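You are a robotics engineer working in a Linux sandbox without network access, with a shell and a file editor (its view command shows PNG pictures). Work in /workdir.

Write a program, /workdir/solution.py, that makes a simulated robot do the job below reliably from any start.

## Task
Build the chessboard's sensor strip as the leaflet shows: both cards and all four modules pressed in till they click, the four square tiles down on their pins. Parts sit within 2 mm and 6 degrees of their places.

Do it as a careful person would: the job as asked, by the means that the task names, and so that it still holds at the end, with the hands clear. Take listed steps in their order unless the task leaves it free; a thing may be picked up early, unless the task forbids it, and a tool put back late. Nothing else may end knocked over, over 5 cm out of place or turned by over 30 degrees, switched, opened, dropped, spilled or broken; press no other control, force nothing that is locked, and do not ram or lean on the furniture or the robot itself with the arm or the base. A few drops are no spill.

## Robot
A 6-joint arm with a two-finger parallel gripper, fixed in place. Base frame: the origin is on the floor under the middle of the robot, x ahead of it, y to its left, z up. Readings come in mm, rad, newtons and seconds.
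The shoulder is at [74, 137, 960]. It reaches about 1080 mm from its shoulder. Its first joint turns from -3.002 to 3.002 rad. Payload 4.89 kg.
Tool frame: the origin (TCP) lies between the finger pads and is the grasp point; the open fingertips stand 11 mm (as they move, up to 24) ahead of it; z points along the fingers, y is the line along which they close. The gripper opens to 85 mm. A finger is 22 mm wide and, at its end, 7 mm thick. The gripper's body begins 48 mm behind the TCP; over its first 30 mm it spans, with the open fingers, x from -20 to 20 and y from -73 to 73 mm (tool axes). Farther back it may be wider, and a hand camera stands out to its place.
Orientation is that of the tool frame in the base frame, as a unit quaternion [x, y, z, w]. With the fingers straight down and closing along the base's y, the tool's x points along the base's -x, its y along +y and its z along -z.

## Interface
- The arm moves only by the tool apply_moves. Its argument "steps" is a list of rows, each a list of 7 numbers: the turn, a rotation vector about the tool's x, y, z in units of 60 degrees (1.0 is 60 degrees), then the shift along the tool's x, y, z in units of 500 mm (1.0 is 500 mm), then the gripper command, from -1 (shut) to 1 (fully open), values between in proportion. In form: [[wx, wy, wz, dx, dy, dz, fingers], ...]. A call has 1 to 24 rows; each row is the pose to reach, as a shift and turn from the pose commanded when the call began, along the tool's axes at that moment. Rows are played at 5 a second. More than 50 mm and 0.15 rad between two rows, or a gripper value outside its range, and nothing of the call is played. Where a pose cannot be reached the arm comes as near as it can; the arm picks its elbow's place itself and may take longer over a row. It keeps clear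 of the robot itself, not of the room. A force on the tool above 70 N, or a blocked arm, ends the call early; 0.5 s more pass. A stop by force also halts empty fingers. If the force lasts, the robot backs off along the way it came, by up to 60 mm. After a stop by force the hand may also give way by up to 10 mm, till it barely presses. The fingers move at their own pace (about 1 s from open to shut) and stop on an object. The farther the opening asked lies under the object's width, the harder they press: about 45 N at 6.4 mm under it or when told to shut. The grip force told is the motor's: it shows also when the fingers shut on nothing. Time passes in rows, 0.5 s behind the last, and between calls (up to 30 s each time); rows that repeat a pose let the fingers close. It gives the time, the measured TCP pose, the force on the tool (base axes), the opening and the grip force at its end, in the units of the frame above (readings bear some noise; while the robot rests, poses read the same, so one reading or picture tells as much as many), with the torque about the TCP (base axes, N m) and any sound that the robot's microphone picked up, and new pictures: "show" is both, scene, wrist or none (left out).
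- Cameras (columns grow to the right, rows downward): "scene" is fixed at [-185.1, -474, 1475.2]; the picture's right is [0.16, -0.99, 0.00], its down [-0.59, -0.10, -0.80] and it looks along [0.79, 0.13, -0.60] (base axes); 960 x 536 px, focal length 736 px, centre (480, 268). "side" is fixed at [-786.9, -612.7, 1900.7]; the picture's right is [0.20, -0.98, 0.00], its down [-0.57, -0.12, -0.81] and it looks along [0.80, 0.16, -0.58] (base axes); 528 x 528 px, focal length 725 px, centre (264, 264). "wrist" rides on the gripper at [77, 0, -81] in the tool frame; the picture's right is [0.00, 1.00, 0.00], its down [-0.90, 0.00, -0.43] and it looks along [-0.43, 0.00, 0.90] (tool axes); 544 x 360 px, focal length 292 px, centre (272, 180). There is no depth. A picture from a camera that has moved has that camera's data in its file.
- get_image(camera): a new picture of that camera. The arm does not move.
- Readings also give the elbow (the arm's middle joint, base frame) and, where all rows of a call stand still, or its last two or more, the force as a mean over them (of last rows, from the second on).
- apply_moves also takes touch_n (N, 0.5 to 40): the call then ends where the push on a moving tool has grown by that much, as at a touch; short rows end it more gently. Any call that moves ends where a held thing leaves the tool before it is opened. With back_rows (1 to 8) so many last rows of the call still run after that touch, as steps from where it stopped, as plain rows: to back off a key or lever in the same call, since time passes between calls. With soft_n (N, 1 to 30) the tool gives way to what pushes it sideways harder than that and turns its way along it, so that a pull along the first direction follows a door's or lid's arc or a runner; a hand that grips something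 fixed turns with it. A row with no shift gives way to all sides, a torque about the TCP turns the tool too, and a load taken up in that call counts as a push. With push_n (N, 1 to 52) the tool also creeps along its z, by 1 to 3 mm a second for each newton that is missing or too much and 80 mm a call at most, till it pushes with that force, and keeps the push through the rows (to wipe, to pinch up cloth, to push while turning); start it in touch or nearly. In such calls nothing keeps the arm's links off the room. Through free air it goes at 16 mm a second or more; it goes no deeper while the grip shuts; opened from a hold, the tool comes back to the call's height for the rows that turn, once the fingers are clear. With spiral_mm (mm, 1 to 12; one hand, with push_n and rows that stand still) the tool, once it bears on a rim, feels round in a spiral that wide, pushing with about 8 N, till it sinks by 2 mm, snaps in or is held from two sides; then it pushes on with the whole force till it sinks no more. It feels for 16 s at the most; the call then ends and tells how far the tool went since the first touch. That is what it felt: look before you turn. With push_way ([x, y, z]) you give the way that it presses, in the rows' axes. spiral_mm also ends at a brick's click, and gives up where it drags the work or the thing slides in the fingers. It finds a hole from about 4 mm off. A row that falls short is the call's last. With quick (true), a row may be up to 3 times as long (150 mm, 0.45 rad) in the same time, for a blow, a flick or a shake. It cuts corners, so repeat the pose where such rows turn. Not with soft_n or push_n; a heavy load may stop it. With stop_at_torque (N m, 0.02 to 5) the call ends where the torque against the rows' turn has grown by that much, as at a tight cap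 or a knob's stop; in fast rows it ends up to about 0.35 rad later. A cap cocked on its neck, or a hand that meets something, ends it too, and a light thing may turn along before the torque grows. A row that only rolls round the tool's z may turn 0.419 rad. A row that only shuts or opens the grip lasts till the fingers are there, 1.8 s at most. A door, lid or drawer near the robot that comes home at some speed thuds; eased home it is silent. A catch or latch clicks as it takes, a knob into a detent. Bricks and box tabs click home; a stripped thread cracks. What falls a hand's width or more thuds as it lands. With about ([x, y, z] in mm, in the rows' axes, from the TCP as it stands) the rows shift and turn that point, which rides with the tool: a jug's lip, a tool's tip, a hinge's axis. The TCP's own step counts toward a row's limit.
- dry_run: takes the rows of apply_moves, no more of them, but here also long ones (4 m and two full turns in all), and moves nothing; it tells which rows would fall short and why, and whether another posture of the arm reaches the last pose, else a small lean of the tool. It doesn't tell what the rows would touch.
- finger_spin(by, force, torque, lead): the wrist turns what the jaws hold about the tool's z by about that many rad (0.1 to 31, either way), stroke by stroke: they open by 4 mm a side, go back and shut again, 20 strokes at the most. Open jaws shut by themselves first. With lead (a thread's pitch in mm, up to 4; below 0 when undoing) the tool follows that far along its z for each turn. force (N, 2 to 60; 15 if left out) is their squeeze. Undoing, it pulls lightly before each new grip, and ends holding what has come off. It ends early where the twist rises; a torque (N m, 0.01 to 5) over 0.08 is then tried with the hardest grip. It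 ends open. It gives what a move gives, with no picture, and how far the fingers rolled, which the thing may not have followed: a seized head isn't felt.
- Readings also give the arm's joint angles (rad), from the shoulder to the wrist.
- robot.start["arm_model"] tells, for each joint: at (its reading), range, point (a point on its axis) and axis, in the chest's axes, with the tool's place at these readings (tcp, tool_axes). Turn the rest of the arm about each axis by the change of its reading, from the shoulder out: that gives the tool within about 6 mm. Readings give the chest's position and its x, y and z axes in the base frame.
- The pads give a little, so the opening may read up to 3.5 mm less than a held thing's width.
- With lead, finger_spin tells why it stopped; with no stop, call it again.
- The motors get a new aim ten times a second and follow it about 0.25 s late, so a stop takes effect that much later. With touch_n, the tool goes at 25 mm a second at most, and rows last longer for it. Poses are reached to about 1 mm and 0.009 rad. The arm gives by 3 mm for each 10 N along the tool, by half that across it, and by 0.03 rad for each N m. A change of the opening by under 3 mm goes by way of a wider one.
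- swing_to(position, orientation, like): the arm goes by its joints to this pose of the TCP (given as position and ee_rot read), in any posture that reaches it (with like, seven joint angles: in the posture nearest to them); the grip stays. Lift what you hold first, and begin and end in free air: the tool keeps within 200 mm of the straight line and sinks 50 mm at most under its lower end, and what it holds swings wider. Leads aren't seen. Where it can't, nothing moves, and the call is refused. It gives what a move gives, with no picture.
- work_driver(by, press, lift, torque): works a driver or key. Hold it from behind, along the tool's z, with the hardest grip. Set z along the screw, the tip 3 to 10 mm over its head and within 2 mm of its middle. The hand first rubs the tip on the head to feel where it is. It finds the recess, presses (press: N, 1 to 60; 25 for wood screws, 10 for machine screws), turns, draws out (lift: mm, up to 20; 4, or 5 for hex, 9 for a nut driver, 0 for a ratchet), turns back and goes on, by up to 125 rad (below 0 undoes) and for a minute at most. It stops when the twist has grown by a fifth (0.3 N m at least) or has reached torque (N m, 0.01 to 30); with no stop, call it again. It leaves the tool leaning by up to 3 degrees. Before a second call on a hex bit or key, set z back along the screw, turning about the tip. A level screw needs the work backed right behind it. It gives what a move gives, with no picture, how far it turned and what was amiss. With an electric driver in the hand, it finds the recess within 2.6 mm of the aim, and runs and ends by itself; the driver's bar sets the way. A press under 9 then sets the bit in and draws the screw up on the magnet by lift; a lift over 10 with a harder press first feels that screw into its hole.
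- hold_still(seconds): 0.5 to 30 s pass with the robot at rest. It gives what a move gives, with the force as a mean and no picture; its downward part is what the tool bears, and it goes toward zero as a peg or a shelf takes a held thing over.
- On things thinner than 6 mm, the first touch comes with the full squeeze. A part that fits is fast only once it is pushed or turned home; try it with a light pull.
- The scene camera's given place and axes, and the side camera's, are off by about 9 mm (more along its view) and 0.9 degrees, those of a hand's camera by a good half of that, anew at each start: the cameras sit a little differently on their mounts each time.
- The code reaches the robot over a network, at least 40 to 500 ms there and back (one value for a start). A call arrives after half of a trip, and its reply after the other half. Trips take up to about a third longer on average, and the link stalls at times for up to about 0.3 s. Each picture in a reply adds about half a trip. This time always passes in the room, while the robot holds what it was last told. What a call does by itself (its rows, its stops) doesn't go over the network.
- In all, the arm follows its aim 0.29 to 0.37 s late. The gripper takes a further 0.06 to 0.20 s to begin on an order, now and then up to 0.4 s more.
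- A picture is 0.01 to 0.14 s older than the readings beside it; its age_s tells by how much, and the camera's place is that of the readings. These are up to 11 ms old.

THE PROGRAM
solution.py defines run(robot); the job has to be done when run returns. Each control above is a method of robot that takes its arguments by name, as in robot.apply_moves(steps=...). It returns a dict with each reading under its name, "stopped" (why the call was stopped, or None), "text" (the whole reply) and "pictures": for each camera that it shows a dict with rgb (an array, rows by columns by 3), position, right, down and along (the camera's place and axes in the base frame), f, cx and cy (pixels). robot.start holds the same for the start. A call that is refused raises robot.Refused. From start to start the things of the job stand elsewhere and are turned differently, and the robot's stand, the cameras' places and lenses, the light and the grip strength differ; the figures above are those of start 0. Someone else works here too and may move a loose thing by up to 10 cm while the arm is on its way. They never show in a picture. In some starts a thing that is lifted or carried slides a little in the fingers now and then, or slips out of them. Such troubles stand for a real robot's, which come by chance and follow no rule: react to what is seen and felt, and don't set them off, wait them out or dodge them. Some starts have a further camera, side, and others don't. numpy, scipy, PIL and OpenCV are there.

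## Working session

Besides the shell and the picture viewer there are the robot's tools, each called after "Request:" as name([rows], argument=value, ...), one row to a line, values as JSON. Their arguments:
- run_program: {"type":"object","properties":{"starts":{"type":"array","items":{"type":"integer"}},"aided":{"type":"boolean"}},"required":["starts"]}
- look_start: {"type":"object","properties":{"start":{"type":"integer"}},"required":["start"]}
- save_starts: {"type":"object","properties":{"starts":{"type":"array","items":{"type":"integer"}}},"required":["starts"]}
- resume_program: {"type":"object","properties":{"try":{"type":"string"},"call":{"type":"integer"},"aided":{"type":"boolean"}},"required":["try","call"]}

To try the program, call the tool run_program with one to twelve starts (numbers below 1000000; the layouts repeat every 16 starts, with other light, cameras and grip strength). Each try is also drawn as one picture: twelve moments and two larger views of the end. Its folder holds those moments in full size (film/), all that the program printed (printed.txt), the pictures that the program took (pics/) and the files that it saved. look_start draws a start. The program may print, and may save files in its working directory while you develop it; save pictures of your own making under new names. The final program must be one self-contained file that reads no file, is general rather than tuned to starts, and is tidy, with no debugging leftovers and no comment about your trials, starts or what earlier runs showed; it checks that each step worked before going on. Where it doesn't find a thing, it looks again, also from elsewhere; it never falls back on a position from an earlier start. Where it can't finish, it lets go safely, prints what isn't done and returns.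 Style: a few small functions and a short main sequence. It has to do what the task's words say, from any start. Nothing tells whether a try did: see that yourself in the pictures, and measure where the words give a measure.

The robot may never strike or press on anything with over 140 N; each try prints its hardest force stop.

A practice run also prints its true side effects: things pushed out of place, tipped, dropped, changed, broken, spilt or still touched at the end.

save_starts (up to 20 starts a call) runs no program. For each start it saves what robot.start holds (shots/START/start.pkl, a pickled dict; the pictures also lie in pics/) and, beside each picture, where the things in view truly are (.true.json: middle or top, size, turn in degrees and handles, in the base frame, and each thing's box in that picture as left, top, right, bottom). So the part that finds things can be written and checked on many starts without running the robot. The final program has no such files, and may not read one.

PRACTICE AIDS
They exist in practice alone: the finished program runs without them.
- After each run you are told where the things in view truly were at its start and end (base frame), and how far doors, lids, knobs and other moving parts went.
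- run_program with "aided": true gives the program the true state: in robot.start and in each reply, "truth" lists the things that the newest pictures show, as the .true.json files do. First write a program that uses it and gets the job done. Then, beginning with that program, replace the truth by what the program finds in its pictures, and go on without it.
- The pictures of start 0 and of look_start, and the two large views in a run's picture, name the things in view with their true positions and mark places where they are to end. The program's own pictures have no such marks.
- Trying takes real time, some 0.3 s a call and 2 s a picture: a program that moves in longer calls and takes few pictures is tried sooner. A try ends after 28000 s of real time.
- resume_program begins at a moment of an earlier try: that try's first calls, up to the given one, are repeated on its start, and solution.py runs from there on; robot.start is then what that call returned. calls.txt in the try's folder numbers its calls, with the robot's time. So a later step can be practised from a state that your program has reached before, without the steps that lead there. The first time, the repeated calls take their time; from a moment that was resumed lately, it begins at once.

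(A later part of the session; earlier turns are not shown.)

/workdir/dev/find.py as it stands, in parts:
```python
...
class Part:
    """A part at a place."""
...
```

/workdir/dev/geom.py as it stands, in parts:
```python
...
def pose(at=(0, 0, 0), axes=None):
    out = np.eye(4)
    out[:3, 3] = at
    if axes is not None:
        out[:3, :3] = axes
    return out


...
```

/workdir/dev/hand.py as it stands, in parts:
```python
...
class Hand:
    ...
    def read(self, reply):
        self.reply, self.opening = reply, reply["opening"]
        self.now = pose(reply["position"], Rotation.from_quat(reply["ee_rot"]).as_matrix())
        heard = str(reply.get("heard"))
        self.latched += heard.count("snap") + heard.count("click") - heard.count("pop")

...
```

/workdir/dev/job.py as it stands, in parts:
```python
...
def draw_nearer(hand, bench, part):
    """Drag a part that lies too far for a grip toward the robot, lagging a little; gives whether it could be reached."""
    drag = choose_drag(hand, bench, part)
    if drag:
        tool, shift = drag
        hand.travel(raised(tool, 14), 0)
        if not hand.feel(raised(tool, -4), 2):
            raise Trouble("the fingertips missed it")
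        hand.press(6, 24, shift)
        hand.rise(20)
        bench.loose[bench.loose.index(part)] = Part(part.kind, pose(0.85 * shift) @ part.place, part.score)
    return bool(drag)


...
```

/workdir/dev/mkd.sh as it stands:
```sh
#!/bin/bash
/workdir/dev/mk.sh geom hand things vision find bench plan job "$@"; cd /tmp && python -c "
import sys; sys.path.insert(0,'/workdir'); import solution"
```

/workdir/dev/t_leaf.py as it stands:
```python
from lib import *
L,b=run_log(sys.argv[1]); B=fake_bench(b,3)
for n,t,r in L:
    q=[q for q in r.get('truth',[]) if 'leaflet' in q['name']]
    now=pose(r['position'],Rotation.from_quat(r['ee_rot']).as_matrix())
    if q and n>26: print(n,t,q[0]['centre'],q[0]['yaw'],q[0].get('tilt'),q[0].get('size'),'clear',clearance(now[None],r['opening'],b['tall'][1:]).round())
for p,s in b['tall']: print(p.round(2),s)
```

```bash
cd /workdir && cut -c1-200 runs/033_start4004/dbg.txt; cd dev; python t_leaf.py 033_start4004 | head -20
```

```text
[11 322] cal [-3.3 -3.3 -1.2 -0.1 -0.2  0.3] [ 687.3 -367.5  754.4] [62. 68. 74. 76.]
[27 356] survey 14.4 2 lig:2.1(-286,-56,5) lig:2.4(-225,-161,3) dar:2.2(-442,182,-9) pro:1.8(371,105,11) gre:1.6(141,-43,13) ora:1.7(109,-181,-5) bee:2.0(-49,-76,12)
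[31 378] == examine dark square tile 1.98 [-443.  182.   -9.] tilt 0 ERR [0.4 0.8 0.2 0.4 0. ] 0
[31 378]   plan NONE 2.0
[32 378]   drag 1.4 from [1097.4 -152.2  745.2] shift [-79.2  42.7   0. ] lean 43 stretch 793
[34 391]     feel True  [-0.4, -1.1, 0.4]
[36 399]     press 6  [1.2, 0.1, 2.9]
[41 409] == examine dark square tile 2.32 [-421.  108.   -9.] tilt 0 ERR [0.4 0.5 0.  0.5 0. ] 0
[42 409]   plan 2.8 rest w 53 68 lean 24 24 tip [ 0.  16.6  6.4]
[44 423]     feel False  [-0.6, 0.2, 0.6]
[45 424]   took 52.3 [-0.4  0.   0.8  0.   0.2 -0. ]
[46 424]   STOP stopped in row 8: the held thing left the tool; the commanded pose is now the measured one
[46 427] TROUBLE stopped in row 8: the held thing left the tool
[49 432]   carrier True [-0.14, -0.17, -0.0]
[49 432]   refound [0.22, -0.27, -0.01] [76.2]
[65 459] survey 3.8 2 lig:2.1(-286,-56,5) lig:2.4(-225,-161,3) pro:1.8(371,105,11) gre:1.6(141,-43,13) ora:1.7(109,-181,-5) bee:2.0(-49,-76,12) dar:2.1(-387,99,1)
[69 470] == examine dark square tile 2.07 [-388.   99.    2.] tilt 20 ERR [-0.1 -0.1  0.7  0.3  0.3] 20
[70 470]   plan 1.3 final w 53 68 lean 24 24 tip [ 7.1 -0.   2.9]
[72 481]     feel False  [-0.2, -0.1, 0.4]
[73 482]   took 52.8 [ 0.8  0.   0.  -0.   0.2 -0. ]
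[74 486]   in hand [0. 0. 0.] 0.0 ERR [-0.3  0.5  0.1 -0.2  0.2] 0
[74 486]   carrier True [0.0, 0.42, 0.03]
[76 491]     feel True [-0.8  0.3  6.7  0.1 -0.2  0.2] [-1.0, -0.2, -0.5]
[78 495]     press 8 [-0.5  0.5  0.2  0.1 -0.   0.3] [-0.4, -0.7, 3.5]
[80 499]   carrier True [-0.05, -0.16, -0.02]
[80 499]   seated True [81. 86. 30. 32.] ERR [-0.5  0.7  0.7  0.   0. ] 0
[82 503] sag [ 0.4 -0.2  0.5  0.1 -0.   0.3] [8.2 6.5 9.  1.  0.8 0.9] cpu 51
27 follow [980.0, -482.0, 873.0] -142.0 0 [420.0, 193.0, 265.0] clear [153.]
29 follow [980.0, -482.0, 873.0] -142.0 0 [420.0, 193.0, 265.0] clear [96.]
31 follow [980.0, -482.0, 873.0] -142.0 0 [420.0, 193.0, 265.0] clear [153.]
39 follow [980.0, -482.0, 873.0] -142.0 0 [420.0, 193.0, 265.0] clear [153.]
41 follow [980.0, -482.0, 873.0] -142.0 0 [420.0, 193.0, 265.0] clear [153.]
43 follow [980.0, -482.0, 873.0] -142.0 0 [420.0, 193.0, 265.0] clear [113.]
46 follow [980.0, -482.0, 873.0] -142.0 0 [420.0, 193.0, 265.0] clear [153.]
49 follow [980.0, -482.0, 873.0] -142.0 0 [420.0, 193.0, 265.0] clear [153.]
57 follow [980.0, -482.0, 873.0] -142.0 0 [420.0, 193.0, 265.0] clear [153.]
59 follow [980.0, -482.0, 873.0] -142.0 0 [420.0, 193.0, 265.0] clear [153.]
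65 follow [980.0, -482.0, 873.0] -142.0 0 [420.0, 193.0, 265.0] clear [153.]
67 follow [980.0, -482.0, 873.0] -142.0 0 [420.0, 193.0, 265.0] clear [153.]
69 follow [980.0, -482.0, 873.0] -142.0 0 [420.0, 193.0, 265.0] clear [153.]
71 follow [980.0, -482.0, 873.0] -142.0 0 [420.0, 193.0, 265.0] clear [153.]
74 follow [980.0, -482.0, 873.0] -142.0 0 [420.0, 193.0, 265.0] clear [153.]
80 follow [980.0, -482.0, 873.0] -142.0 0 [420.0, 193.0, 265.0] clear [153.]
[[  -0.71    0.71    0.    655.43]
 [  -0.71   -0.71    0.   -336.14]
 [   0.     -0.      1.    754.41]
 [   0.      0.      0.      1.  ]] (array([533.5, 169.5,  10. ]), array([ 97.5, 109.5,  24. ]), False)
```

```bash
cd /workdir/dev && python - <<'E'
s=open('job.py').read()
s=s.replace('''"""Drag a part that lies too far for a grip toward the robot, lagging a little; gives whether it could be reached."""''','''"""Drag a part that lies too far for a grip toward the robot; gives whether the fingertips could get to it."""''')
s=s.replace("""        bench.loose[bench.loose.index(part)] = Part(part.kind, pose(0.85 * shift) @ part.place, part.score)
""","""        lagging = pose(0.85 * shift) @ part.place
        bench.loose[bench.loose.index(part)] = Part(part.kind, lagging, part.score)
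""")
open('job.py','w').write(s)
E
(python t_mc.py 11 420 > /tmp/c1.txt 2>&1 &); python t_mc.py 12 420 > /tmp/c2.txt 2>&1; sleep 20; cat /tmp/c1.txt /tmp/c2.txt
```

```text
38 light squa [-410.   85.   -9.] tilt 0 yaw 88 reach 992 tall 200
35 light squa [-422.  186.   -9.] tilt 0 yaw 116 reach 1053 tall 200
{'final': 110, 'rest': 17, 'none': 2}
{'final': 110, 'rest': 23}
```

```bash
cd /workdir && dev/mkd.sh && cp -r dev /tmp/dev_bak_034 && cp solution.py /tmp/final_v2.py && md5sum solution.py && wc solution.py && awk 'length>120{print FILENAME": "FNR}' solution.py; python -m pyflakes solution.py 2>&1 | head; grep -n -i "truth\|debug\|start [0-9]\|trial\|open(" solution.py; cat dev/geom.py | head -60
```

```text
bcfb15601ea653ff751ee8cf467da0ee  solution.py
 1742 11190 87599 solution.py
python3.13: No module named pyflakes
"""Builds the chessboard's sensor strip as its leaflet shows.

The hand's camera is calibrated on the carrier, and the parts are found by fitting their shapes to its pictures. In the
leaflet's order each part is then looked at closely, gripped, brought to its seat, pressed home and checked. After any
trouble the table is looked over anew.
"""
import itertools
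from collections import namedtuple

import cv2
import numpy as np
from scipy import ndimage
from scipy.optimize import least_squares
from scipy.spatial.transform import Rotation

EX, EY, EZ = np.eye(3)
CORNERS = np.array(list(itertools.product((-1, 1), repeat=3)))
PAINTS = ("red", "blue", "green", "orange", "brown", "cream", "black", "any")


# ---------------------------------------------------------------- poses (4 x 4 matrices, mm)

def pose(at=(0, 0, 0), axes=None):
    out = np.eye(4)
    out[:3, 3] = at
    if axes is not None:
        out[:3, :3] = axes
    return out


def turn(axis, degrees):
    return pose(axes=Rotation.from_rotvec(np.radians(degrees) * np.asarray(axis, float)).as_matrix())


def nudge(six):
    """The pose for a shift (mm) and a rotation vector (rad)."""
    return pose(six[:3], Rotation.from_rotvec(six[3:]).as_matrix())


def six_of(move):
    return np.r_[move[:3, 3], Rotation.from_matrix(move[:3, :3]).as_rotvec()]


def inv(p):
    return pose(-p[:3, :3].T @ p[:3, 3], p[:3, :3].T)


def carry(p, points):
    return points @ p[:3, :3].T + p[:3, 3]


def unit(v):
    return v / (np.linalg.norm(v, axis=-1, keepdims=True) + 1e-12)


def angle(a, b):
    return np.degrees(np.arccos(np.clip(np.sum(unit(a) * unit(b), -1), -1, 1)))


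def bearing(v):
```

Request:
run_program(starts=[5008,5009,5010,5011,5012,5013,5014,5015,5016,5017,5018,5020])

```text
start 5008: the program ran to its end; ended at 695 s after 252 calls; force stops 0; side effects: none; picture: runs/034_start5008/film.png
truly, at the start (base frame, mm): dark square tile middle [804.0, -411.0, 758.0], turned -49.0 degrees; light square tile middle [858.0, -51.0, 754.0], turned 46.0 degrees; dark square tile middle [613.0, -274.0, 759.0], turned 36.0 degrees; light square tile middle [651.0, -176.0, 759.0], turned -28.0 degrees; sensor card middle [507.0, -731.0, 753.0], turned 91.0 degrees; sensor card middle [473.0, -428.0, 764.0], turned -132.0 degrees; processor module middle [512.0, -264.0, 763.0], turned 15.0 degrees; beeper middle [475.0, -614.0, 763.0], turned -64.0 degrees; orange terminal block middle [484.0, -555.0, 764.0], turned 177.0 degrees; green terminal block middle [512.0, -359.0, 764.0], turned -152.0 degrees; sensor kit board middle [620.0, -371.0, 750.0], turned -135.0 degrees; strip carrier middle [652.0, -403.0, 778.0], turned -135.0 degrees
truly, at the end (base frame, mm): dark square tile middle [680.0, -374.0, 798.0], turned 45.0 degrees; light square tile middle [642.0, -412.0, 798.0], turned -135.0 degrees; dark square tile middle [758.0, -297.0, 798.0], turned 45.0 degrees; light square tile middle [719.0, -335.0, 798.0], turned 45.0 degrees; sensor card middle [662.0, -392.0, 781.0], turned -135.0 degrees; sensor card middle [739.0, -316.0, 781.0], turned 45.0 degrees; processor module middle [602.0, -483.0, 781.0], turned -135.0 degrees; beeper middle [563.0, -523.0, 781.0], turned -135.0 degrees; orange terminal block middle [568.0, -447.0, 782.0], turned 45.0 degrees; green terminal block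 middle [529.0, -486.0, 782.0], turned 45.0 degrees; strip carrier middle [652.0, -403.0, 778.0], turned -135.0 degrees; sensor kit board middle [620.0, -371.0, 750.0], turned -135.0 degrees; sensor strip leaflet middle [930.0, -539.0, 873.0], turned -133.0 degrees
light square tile: it has been moved
the sensor strip is built

start 5009: the program ran to its end; ended at 596 s after 221 calls; force stops 0; side effects: none; picture: runs/034_start5009/film.png
truly, at the start (base frame, mm): dark square tile middle [894.0, -117.0, 759.0], turned 80.0 degrees; light square tile middle [881.0, -238.0, 752.0], turned -74.0 degrees; dark square tile middle [420.0, -259.0, 759.0], turned -89.0 degrees; light square tile middle [595.0, -73.0, 759.0], turned 109.0 degrees; sensor card middle [450.0, -584.0, 764.0], turned 0.0 degrees; sensor card middle [615.0, -465.0, 761.0], turned -57.0 degrees; processor module middle [286.0, -494.0, 763.0], turned -106.0 degrees; beeper middle [645.0, -390.0, 763.0], turned -37.0 degrees; orange terminal block middle [395.0, -378.0, 764.0], turned 86.0 degrees; green terminal block middle [566.0, -172.0, 764.0], turned 63.0 degrees; sensor kit board middle [549.0, -301.0, 750.0], turned -135.0 degrees; strip carrier middle [581.0, -332.0, 778.0], turned -135.0 degrees
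truly, at the end (base frame, mm): dark square tile middle [686.0, -227.0, 798.0], turned 45.0 degrees; light square tile middle [572.0, -341.0, 798.0], turned -135.0 degrees; dark square tile middle [611.0, -303.0, 798.0], turned 45.0 degrees; light square tile middle [650.0, -265.0, 798.0], turned -135.0 degrees; sensor card middle [668.0, -246.0, 781.0], turned 45.0 degrees; sensor card middle [591.0, -322.0, 781.0], turned -135.0 degrees; processor module middle [532.0, -413.0, 781.0], turned -135.0 degrees; beeper middle [492.0, -452.0, 781.0], turned -135.0 degrees; orange terminal block middle [498.0, -376.0, 782.0], turned 45.0 degrees; green terminal block middle [458.0, -415.0, 782.0], turned 45.0 degrees; strip carrier middle [581.0, -332.0, 778.0], turned -135.0 degrees; sensor kit board middle [549.0, -301.0, 750.0], turned -135.0 degrees; sensor strip leaflet middle [771.0, -567.0, 873.0], turned -139.0 degrees
the sensor strip is built

start 5010: the program ran to its end; ended at 879 s after 290 calls; force stops 0; side effects: none; picture: runs/034_start5010/film.png
truly, at the start (base frame, mm): dark square tile middle [520.0, -189.0, 759.0], turned -46.0 degrees; light square tile middle [546.0, -37.0, 759.0], turned -16.0 degrees; dark square tile middle [728.0, -146.0, 759.0], turned -154.0 degrees; light square tile middle [793.0, -32.0, 759.0], turned -153.0 degrees; sensor card middle [156.0, -372.0, 751.0], turned -159.0 degrees; sensor card middle [216.0, -317.0, 749.0], turned 42.0 degrees; processor module middle [313.0, -378.0, 763.0], turned -54.0 degrees; beeper middle [393.0, -255.0, 763.0], turned -89.0 degrees; orange terminal block middle [212.0, -458.0, 764.0], turned -66.0 degrees; green terminal block middle [345.0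, -161.0, 748.0], turned 158.0 degrees; yellow duster middle [252.0, -748.0, 756.0]; wash dish middle [256.0, -750.0, 753.0], turned -135.0 degrees
truly, at the end (base frame, mm): dark square tile middle [652.0, -191.0, 798.0], turned 45.0 degrees; light square tile middle [613.0, -229.0, 798.0], turned 45.0 degrees; dark square tile middle [575.0, -267.0, 798.0], turned -135.0 degrees; light square tile middle [536.0, -305.0, 798.0], turned 45.0 degrees; sensor card middle [556.0, -286.0, 781.0], turned -135.0 degrees; sensor card middle [633.0, -210.0, 781.0], turned 45.0 degrees; processor module middle [495.0, -377.0, 781.0], turned -135.0 degrees; beeper middle [455.0, -416.0, 781.0], turned -136.0 degrees; orange terminal block middle [462.0, -340.0, 782.0], turned -135.0 degrees; green terminal block middle [422.0, -379.0, 782.0], turned -135.0 degrees; strip carrier middle [545.0, -296.0, 778.0], turned -135.0 degrees; sensor kit board middle [514.0, -265.0, 750.0], turned -135.0 degrees; sensor strip leaflet middle [689.0, -554.0, 873.0], turned -136.0 degrees
light square tile: stopped in row 5: the held thing left the tool
the sensor strip is built

start 5011: the program ran to its end; ended at 702 s after 251 calls; force stops 0; side effects: none; picture: runs/034_start5011/film.png
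truly, at the start (base frame, mm): dark square tile middle [673.0, -192.0, 759.0], turned -56.0 degrees; light square tile middle [751.0, -554.0, 753.0], turned -44.0 degrees; dark square tile middle [815.0, -235.0, 759.0], turned -170.0 degrees; light square tile middle [622.0, -293.0, 759.0], turned -83.0 degrees; sensor card middle [576.0, -742.0, 750.0], turned 37.0 degrees; sensor card middle [320.0, -552.0, 764.0], turned -29.0 degrees; processor module middle [429.0, -397.0, 758.0], turned -44.0 degrees; beeper middle [391.0, -589.0, 763.0], turned -98.0 degrees; orange terminal block middle [370.0, -692.0, 748.0], turned -8.0 degrees; green terminal block middle [463.0, -330.0, 750.0], turned -119.0 degrees; sensor kit board middle [655.0, -407.0, 750.0], turned -135.0 degrees; strip carrier middle [687.0, -438.0, 778.0], turned -135.0 degrees
truly, at the end (base frame, mm): dark square tile middle [793.0, -333.0, 798.0], turned 45.0 degrees; light square tile middle [678.0, -447.0, 798.0], turned -135.0 degrees; dark square tile middle [716.0, -409.0, 798.0], turned -135.0 degrees; light square tile middle [754.0, -371.0, 798.0], turned 45.0 degrees; sensor card middle [697.0, -428.0, 781.0], turned 45.0 degrees; sensor card middle [774.0, -352.0, 781.0], turned 45.0 degrees; processor module middle [637.0, -519.0, 781.0], turned -135.0 degrees; beeper middle [598.0, -558.0, 781.0], turned -135.0 degrees; orange terminal block middle [604.0, -482.0, 782.0], turned 45.0 degrees; green terminal block middle [564.0, -522.0, 782.0], turned -135.0 degrees; strip carrier middle [687.0, -438.0, 778.0], turned -135.0 degrees; sensor kit board middle [656.0, -407.0, 750.0], turned -135.0 degrees; sensor strip leaflet middle [909.0, -638.0, 873.0], turned -135.0 degrees
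the sensor strip is built

start 5012: the program ran to its end; ended at 597 s after 235 calls; force stops 0; side effects: none; picture: runs/034_start5012/film.png
truly, at the start (base frame, mm): dark square tile middle [1006.0, -141.0, 757.0], turned 163.0 degrees; light square tile middle [818.0, -94.0, 759.0], turned -26.0 degrees; dark square tile middle [608.0, -145.0, 755.0], turned -60.0 degrees; light square tile middle [702.0, -63.0, 757.0], turned 160.0 degrees; sensor card middle [557.0, -288.0, 764.0], turned -170.0 degrees; sensor card middle [329.0, -507.0, 764.0], turned -17.0 degrees; processor module middle [467.0, -674.0, 763.0], turned -175.0 degrees; beeper middle [637.0, -247.0, 763.0], turned -69.0 degrees; orange terminal block middle [450.0, -287.0, 748.0], turned 11.0 degrees; green terminal block middle [525.0, -404.0, 764.0], turned 96.0 degrees; sensor kit board middle [655.0, -336.0, 750.0], turned -135.0 degrees
truly, at the end (base frame, mm): dark square tile middle [716.0, -338.0, 798.0], turned -135.0 degrees; light square tile middle [755.0, -300.0, 798.0], turned 45.0 degrees; dark square tile middle [793.0, -262.0, 798.0], turned 45.0 degrees; light square tile middle [678.0, -376.0, 798.0], turned -135.0 degrees; sensor card middle [698.0, -357.0, 781.0], turned -135.0 degrees; sensor card middle [774.0, -281.0, 781.0], turned 45.0 degrees; processor module middle [638.0, -448.0, 781.0], turned 45.0 degrees; beeper middle [598.0, -488.0, 781.0], turned -135.0 degrees; orange terminal block middle [604.0, -411.0, 782.0], turned 45.0 degrees; green terminal block middle [564.0, -451.0, 782.0], turned 45.0 degrees; strip carrier middle [687.0, -368.0, 778.0], turned -135.0 degrees; sensor kit board middle [656.0, -336.0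, 750.0], turned -135.0 degrees; sensor strip leaflet middle [980.0, -482.0, 873.0], turned -142.0 degrees
the sensor strip is built

start 5013: the program ran to its end; ended at 692 s after 252 calls; force stops 0; side effects: none; picture: runs/034_start5013/film.png
truly, at the start (base frame, mm): dark square tile middle [762.0, -110.0, 759.0], turned -143.0 degrees; light square tile middle [608.0, -191.0, 759.0], turned 105.0 degrees; dark square tile middle [910.0, -238.0, 756.0], turned -134.0 degrees; light square tile middle [935.0, -43.0, 753.0], turned 110.0 degrees; sensor card middle [472.0, -383.0, 764.0], turned 38.0 degrees; sensor card middle [547.0, -621.0, 750.0], turned 45.0 degrees; processor module middle [565.0, -532.0, 763.0], turned 134.0 degrees; beeper middle [377.0, -276.0, 749.0], turned 57.0 degrees; orange terminal block middle [260.0, -503.0, 750.0], turned 112.0 degrees; green terminal block middle [802.0, -390.0, 750.0], turned 52.0 degrees; yellow duster middle [358.0, -783.0, 756.0]; wash dish middle [362.0, -785.0, 753.0], turned -135.0 degrees
truly, at the end (base frame, mm): dark square tile middle [757.0, -227.0, 798.0], turned -135.0 degrees; light square tile middle [719.0, -265.0, 798.0], turned -135.0 degrees; dark square tile middle [681.0, -303.0, 798.0], turned -135.0 degrees; light square tile middle [643.0, -341.0, 798.0], turned -134.0 degrees; sensor card middle [662.0, -322.0, 781.0], turned 45.0 degrees; processor module middle [602.0, -413.0, 781.0], turned 45.0 degrees; beeper middle [563.0, -452.0, 781.0], turned 45.0 degrees; orange terminal block middle [568.0, -376.0, 782.0], turned 45.0 degrees; green terminal block middle [529.0, -416.0, 782.0], turned -134.0 degrees; strip carrier middle [651.0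, -332.0, 778.0], turned -135.0 degrees; sensor kit board middle [620.0, -301.0, 750.0], turned -135.0 degrees; sensor strip leaflet middle [925.0, -472.0, 873.0], turned -130.0 degrees
the sensor strip is built

start 5014: the program ran to its end; ended at 649 s after 265 calls; force stops 0; side effects: none; picture: runs/034_start5014/film.png
truly, at the start (base frame, mm): dark square tile middle [672.0, -238.0, 759.0], turned -137.0 degrees; light square tile middle [759.0, -128.0, 759.0], turned 30.0 degrees; dark square tile middle [1025.0, -266.0, 756.0], turned 153.0 degrees; light square tile middle [919.0, -95.0, 759.0], turned 53.0 degrees; sensor card middle [557.0, -357.0, 764.0], turned 6.0 degrees; sensor card middle [740.0, -521.0, 764.0], turned -104.0 degrees; processor module middle [347.0, -586.0, 757.0], turned -135.0 degrees; beeper middle [606.0, -726.0, 749.0], turned 168.0 degrees; orange terminal block middle [383.0, -537.0, 764.0], turned -31.0 degrees; green terminal block middle [462.0, -341.0, 750.0], turned -22.0 degrees
truly, at the end (base frame, mm): dark square tile middle [829.0, -298.0, 798.0], turned -135.0 degrees; light square tile middle [714.0, -413.0, 798.0], turned 45.0 degrees; dark square tile middle [753.0, -374.0, 798.0], turned -135.0 degrees; light square tile middle [791.0, -336.0, 798.0], turned 45.0 degrees; sensor card middle [733.0, -393.0, 781.0], turned 45.0 degrees; sensor card middle [810.0, -317.0, 781.0], turned 45.0 degrees; processor module middle [673.0, -484.0, 781.0], turned -135.0 degrees; beeper middle [634.0, -523.0, 781.0], turned -135.0 degrees; orange terminal block middle [639.0, -447.0, 782.0], turned -135.0 degrees; green terminal block middle [600.0, -487.0, 782.0], turned -135.0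 degrees; strip carrier middle [723.0, -403.0, 778.0], turned -135.0 degrees; sensor kit board middle [691.0, -371.0, 750.0], turned -135.0 degrees; sensor strip leaflet middle [1004.0, -545.0, 873.0], turned -132.0 degrees
processor module: stopped in row 13: the held thing left the tool
the sensor strip is built

start 5015: the program ran to its end; ended at 696 s after 252 calls; force stops 0; side effects: none; picture: runs/034_start5015/film.png
truly, at the start (base frame, mm): dark square tile middle [685.0, -74.0, 759.0], turned 86.0 degrees; light square tile middle [883.0, -42.0, 745.0], turned 125.0 degrees; dark square tile middle [407.0, -227.0, 759.0], turned 123.0 degrees; light square tile middle [775.0, 54.0, 752.0], turned 78.0 degrees; sensor card middle [210.0, -560.0, 750.0], turned 141.0 degrees; sensor card middle [366.0, -611.0, 764.0], turned -38.0 degrees; processor module middle [421.0, -540.0, 763.0], turned 18.0 degrees; beeper middle [409.0, -470.0, 763.0], turned 56.0 degrees; orange terminal block middle [307.0, -407.0, 764.0], turned 90.0 degrees; green terminal block middle [303.0, -222.0, 750.0], turned 112.0 degrees
truly, at the end (base frame, mm): dark square tile middle [651.0, -191.0, 798.0], turned 45.0 degrees; light square tile middle [536.0, -306.0, 798.0], turned 45.0 degrees; dark square tile middle [575.0, -267.0, 798.0], turned -135.0 degrees; light square tile middle [613.0, -229.0, 798.0], turned 45.0 degrees; sensor card middle [556.0, -287.0, 781.0], turned 45.0 degrees; sensor card middle [632.0, -211.0, 781.0], turned 45.0 degrees; processor module middle [496.0, -378.0, 781.0], turned -135.0 degrees; beeper middle [457.0, -417.0, 781.0], turned 46.0 degrees; orange terminal block middle [462.0, -341.0, 782.0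], turned 45.0 degrees; green terminal block middle [423.0, -381.0, 782.0], turned 45.0 degrees; strip carrier middle [546.0, -297.0, 778.0], turned -135.0 degrees; sensor kit board middle [514.0, -265.0, 750.0], turned -135.0 degrees; sensor strip leaflet middle [660.0, -575.0, 873.0], turned -133.0 degrees
the sensor strip is built

start 5016: the program ran to its end; ended at 882 s after 321 calls; force stops 0; side effects: none; picture: runs/034_start5016/film.png
truly, at the start (base frame, mm): dark square tile middle [793.0, -229.0, 759.0], turned 160.0 degrees; light square tile middle [898.0, -136.0, 745.0], turned -31.0 degrees; dark square tile middle [789.0, -52.0, 754.0], turned 151.0 degrees; light square tile middle [749.0, -402.0, 756.0], turned -45.0 degrees; sensor card middle [403.0, -594.0, 764.0], turned 101.0 degrees; sensor card middle [227.0, -582.0, 764.0], turned -107.0 degrees; processor module middle [466.0, -701.0, 749.0], turned 23.0 degrees; beeper middle [517.0, -347.0, 763.0], turned 31.0 degrees; orange terminal block middle [240.0, -487.0, 764.0], turned -27.0 degrees; green terminal block middle [380.0, -340.0, 764.0], turned -145.0 degrees; strip carrier middle [581.0, -403.0, 778.0], turned -135.0 degrees; sensor kit board middle [549.0, -371.0, 750.0], turned -135.0 degrees
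truly, at the end (base frame, mm): dark square tile middle [687.0, -298.0, 798.0], turned -135.0 degrees; light square tile middle [571.0, -412.0, 798.0], turned -135.0 degrees; dark square tile middle [610.0, -374.0, 798.0], turned 45.0 degrees; light square tile middle [648.0, -336.0, 798.0], turned 45.0 degrees; sensor card middle [668.0, -316.0, 781.0], turned -135.0 degrees; sensor card middle [591.0, -393.0, 781.0], turned -135.0 degrees; processor module middle [531.0, -483.0, 781.0], turned -135.0 degrees; beeper middle [492.0, -523.0, 781.0], turned -136.0 degrees; orange terminal block middle [497.0, -447.0, 782.0], turned -135.0 degrees; green terminal block middle [458.0, -486.0, 782.0], turned -135.0 degrees; strip carrier middle [581.0, -403.0, 778.0], turned -135.0 degrees; sensor kit board middle [549.0, -371.0, 750.0], turned -135.0 degrees; sensor strip leaflet middle [833.0, -554.0, 873.0], turned -137.0 degrees
sensor card: it is not where it was seen
light square tile: stopped in row 17: the held thing left the tool
orange terminal block: stopped in row 16: the held thing left the tool
the sensor strip is built

start 5017: the program ran to its end; ended at 681 s after 242 calls; force stops 0; side effects: none; picture: runs/034_start5017/film.png
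truly, at the start (base frame, mm): dark square tile middle [640.0, -440.0, 756.0], turned 162.0 degrees; light square tile middle [696.0, -228.0, 759.0], turned 54.0 degrees; dark square tile middle [523.0, -180.0, 759.0], turned 81.0 degrees; light square tile middle [634.0, -92.0, 759.0], turned 139.0 degrees; sensor card middle [377.0, -332.0, 764.0], turned 98.0 degrees; sensor card middle [235.0, -409.0, 764.0], turned -72.0 degrees; processor module middle [250.0, -525.0, 763.0], turned 26.0 degrees; beeper middle [163.0, -447.0, 749.0], turned 167.0 degrees; orange terminal block middle [133.0, -584.0, 750.0], turned -159.0 degrees; green terminal block middle [494.0, -306.0, 764.0], turned -125.0 degrees
truly, at the end (base frame, mm): dark square tile middle [539.0, -374.0, 798.0], turned 45.0 degrees; light square tile middle [578.0, -336.0, 798.0], turned -135.0 degrees; dark square tile middle [616.0, -298.0, 798.0], turned -135.0 degrees; light square tile middle [501.0, -411.0, 798.0], turned 45.0 degrees; sensor card middle [597.0, -317.0, 781.0], turned -135.0 degrees; sensor card middle [520.0, -393.0, 781.0], turned -135.0 degrees; processor module middle [460.0, -483.0, 781.0], turned 45.0 degrees; beeper middle [421.0, -523.0, 781.0], turned 45.0 degrees; orange terminal block middle [427.0, -446.0, 782.0], turned -135.0 degrees; green terminal block middle [387.0, -486.0, 782.0], turned -135.0 degrees; strip carrier middle [510.0, -403.0, 778.0], turned -135.0 degrees; sensor kit board middle [479.0, -371.0, 750.0], turned -135.0 degrees; sensor strip leaflet middle [730.0, -571.0, 873.0], turned -136.0 degrees
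the sensor strip is built

start 5018: the program ran to its end; ended at 613 s after 249 calls; force stops 0; side effects: none; picture: runs/034_start5018/film.png
truly, at the start (base frame, mm): dark square tile middle [980.0, -248.0, 755.0], turned -54.0 degrees; light square tile middle [808.0, -483.0, 756.0], turned 135.0 degrees; dark square tile middle [879.0, -412.0, 757.0], turned -158.0 degrees; light square tile middle [715.0, -183.0, 759.0], turned -35.0 degrees; sensor card middle [519.0, -771.0, 761.0], turned -68.0 degrees; sensor card middle [309.0, -694.0, 753.0], turned -92.0 degrees; processor module middle [543.0, -431.0, 763.0], turned -169.0 degrees; beeper middle [470.0, -348.0, 749.0], turned -41.0 degrees; orange terminal block middle [622.0, -655.0, 764.0], turned -28.0 degrees; green terminal block middle [589.0, -264.0, 764.0], turned 48.0 degrees
truly, at the end (base frame, mm): dark square tile middle [758.0, -368.0, 798.0], turned 45.0 degrees; light square tile middle [643.0, -483.0, 798.0], turned 45.0 degrees; dark square tile middle [682.0, -445.0, 798.0], turned -135.0 degrees; light square tile middle [720.0, -406.0, 798.0], turned 45.0 degrees; sensor card middle [662.0, -464.0, 781.0], turned -135.0 degrees; sensor card middle [739.0, -388.0, 781.0], turned 45.0 degrees; processor module middle [602.0, -555.0, 781.0], turned 45.0 degrees; beeper middle [563.0, -594.0, 781.0], turned -135.0 degrees; orange terminal block middle [569.0, -518.0, 782.0], turned -135.0 degrees; green terminal block middle [529.0, -557.0, 782.0], turned -135.0 degrees; strip carrier middle [652.0, -474.0, 778.0], turned -135.0 degrees; sensor kit board middle [620.0, -442.0, 750.0], turned -135.0 degrees; sensor strip leaflet middle [933.0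, -610.0, 873.0], turned -140.0 degrees
dark square tile: stopped in row 8: the held thing left the tool
the sensor strip is built

start 5020: the program ran to its end; ended at 584 s after 223 calls; force stops 0; side effects: none; picture: runs/034_start5020/film.png
truly, at the start (base frame, mm): dark square tile middle [774.0, -57.0, 759.0], turned 38.0 degrees; light square tile middle [902.0, 18.0, 745.0], turned -154.0 degrees; dark square tile middle [640.0, -110.0, 759.0], turned -71.0 degrees; light square tile middle [971.0, -63.0, 745.0], turned 59.0 degrees; sensor card middle [391.0, -530.0, 764.0], turned 39.0 degrees; sensor card middle [542.0, -660.0, 750.0], turned -25.0 degrees; processor module middle [573.0, -255.0, 763.0], turned 51.0 degrees; beeper middle [363.0, -318.0, 749.0], turned -91.0 degrees; orange terminal block middle [489.0, -237.0, 764.0], turned -51.0 degrees; green terminal block middle [725.0, -127.0, 764.0], turned 84.0 degrees
truly, at the end (base frame, mm): dark square tile middle [682.0, -303.0, 798.0], turned 45.0 degrees; light square tile middle [643.0, -341.0, 798.0], turned -135.0 degrees; dark square tile middle [757.0, -227.0, 798.0], turned 45.0 degrees; light square tile middle [719.0, -264.0, 798.0], turned 45.0 degrees; sensor card middle [738.0, -246.0, 781.0], turned -135.0 degrees; sensor card middle [662.0, -322.0, 781.0], turned 45.0 degrees; processor module middle [602.0, -412.0, 781.0], turned 45.0 degrees; beeper middle [562.0, -452.0, 781.0], turned -134.0 degrees; orange terminal block middle [568.0, -376.0, 782.0], turned -135.0 degrees; green terminal block middle [529.0, -415.0, 782.0], turned 45.0 degrees; strip carrier middle [652.0, -332.0, 778.0], turned -135.0 degrees; sensor kit board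 middle [620.0, -301.0, 750.0], turned -135.0 degrees; sensor strip leaflet middle [931.0, -468.0, 873.0], turned -128.0 degrees
the sensor strip is built
```

View /workdir/runs/034_start5013/film.png

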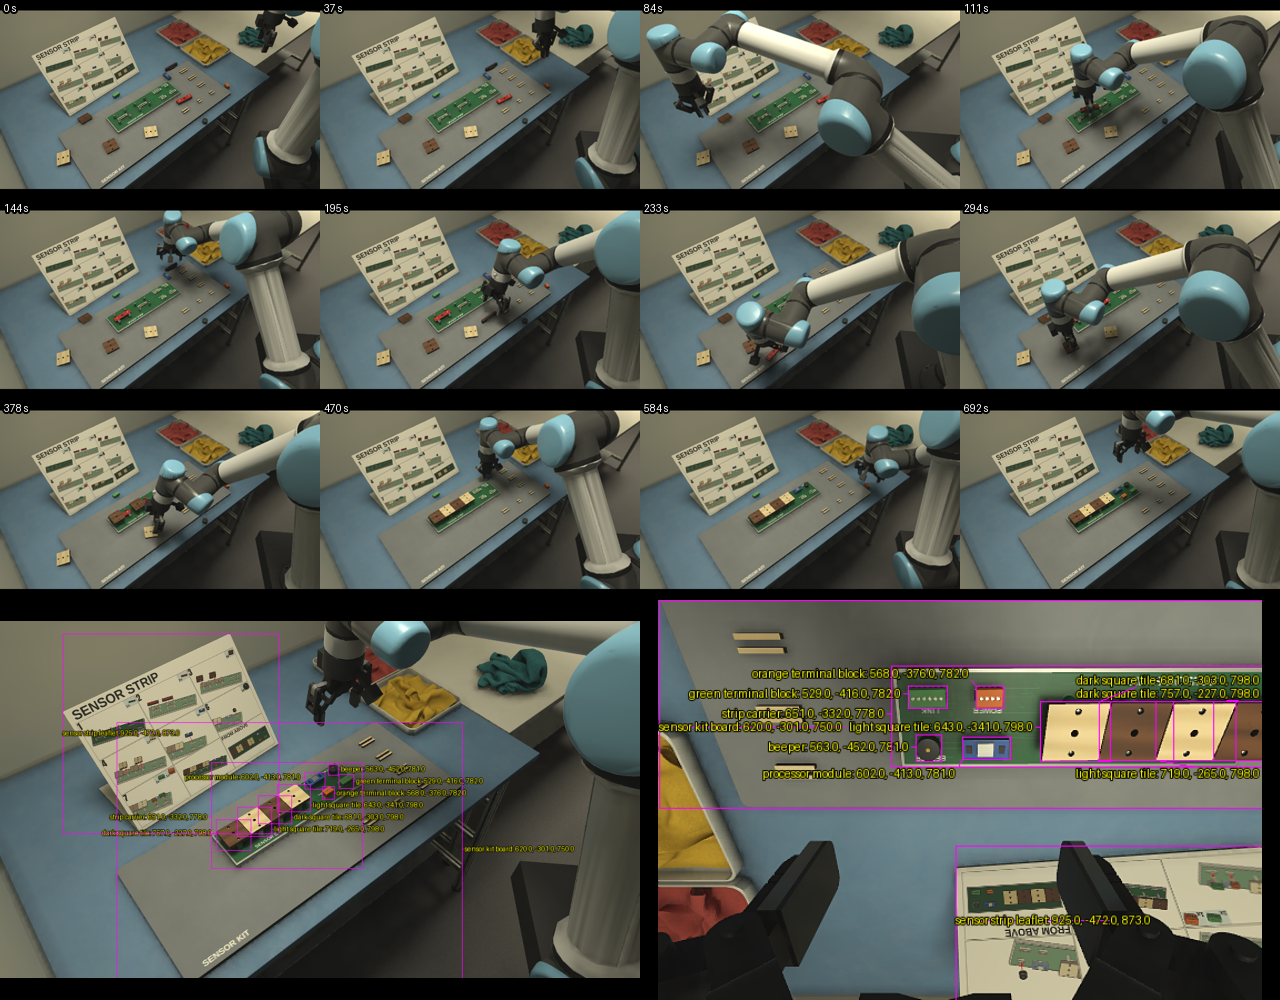

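```bash
cd /workdir; ls runs/034_start5013/pics | grep png | tr '\n' ' ' | cut -c1-900
```

```text
000_scene.png 000_side.png 000_wrist.png 002_wrist.png 004_wrist.png 007_wrist.png 009_wrist.png 012_wrist.png 015_wrist.png 017_wrist.png 020_wrist.png 022_wrist.png 025_wrist.png 027_wrist.png 030_wrist.png 032_wrist.png 036_wrist.png 038_wrist.png 042_wrist.png 048_wrist.png 055_wrist.png 065_wrist.png 068_wrist.png 071_wrist.png 074_wrist.png 079_wrist.png 082_wrist.png 084_wrist.png 087_wrist.png 090_wrist.png 095_wrist.png 098_wrist.png 100_wrist.png 104_wrist.png 107_wrist.png 114_wrist.png 123_wrist.png 126_wrist.png 128_wrist.png 132_wrist.png 140_wrist.png 142_wrist.png 144_wrist.png 147_wrist.png 150_wrist.png 157_wrist.png 159_wrist.png 161_wrist.png 164_wrist.png 167_wrist.png 174_wrist.png 176_wrist.png 178_wrist.png 181_wrist.png 184_wrist.png 190_wrist.png 193_wrist.png 195_wrist.png 197_wrist.png 201_wrist.png 207_wrist.png 216_wrist.png 219_wrist.png 223_wrist.png 225_w
```

```bash
cd /workdir && python - <<'E'
import cv2,numpy as np
ims=[cv2.imread(f'runs/034_start5013/pics/{n}_wrist.png') for n in ('107','114','132','140')]
cv2.imwrite('/tmp/p.png',np.vstack([np.hstack(ims[:2]),np.hstack(ims[2:])]))
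E
```

```text
(no output)
```

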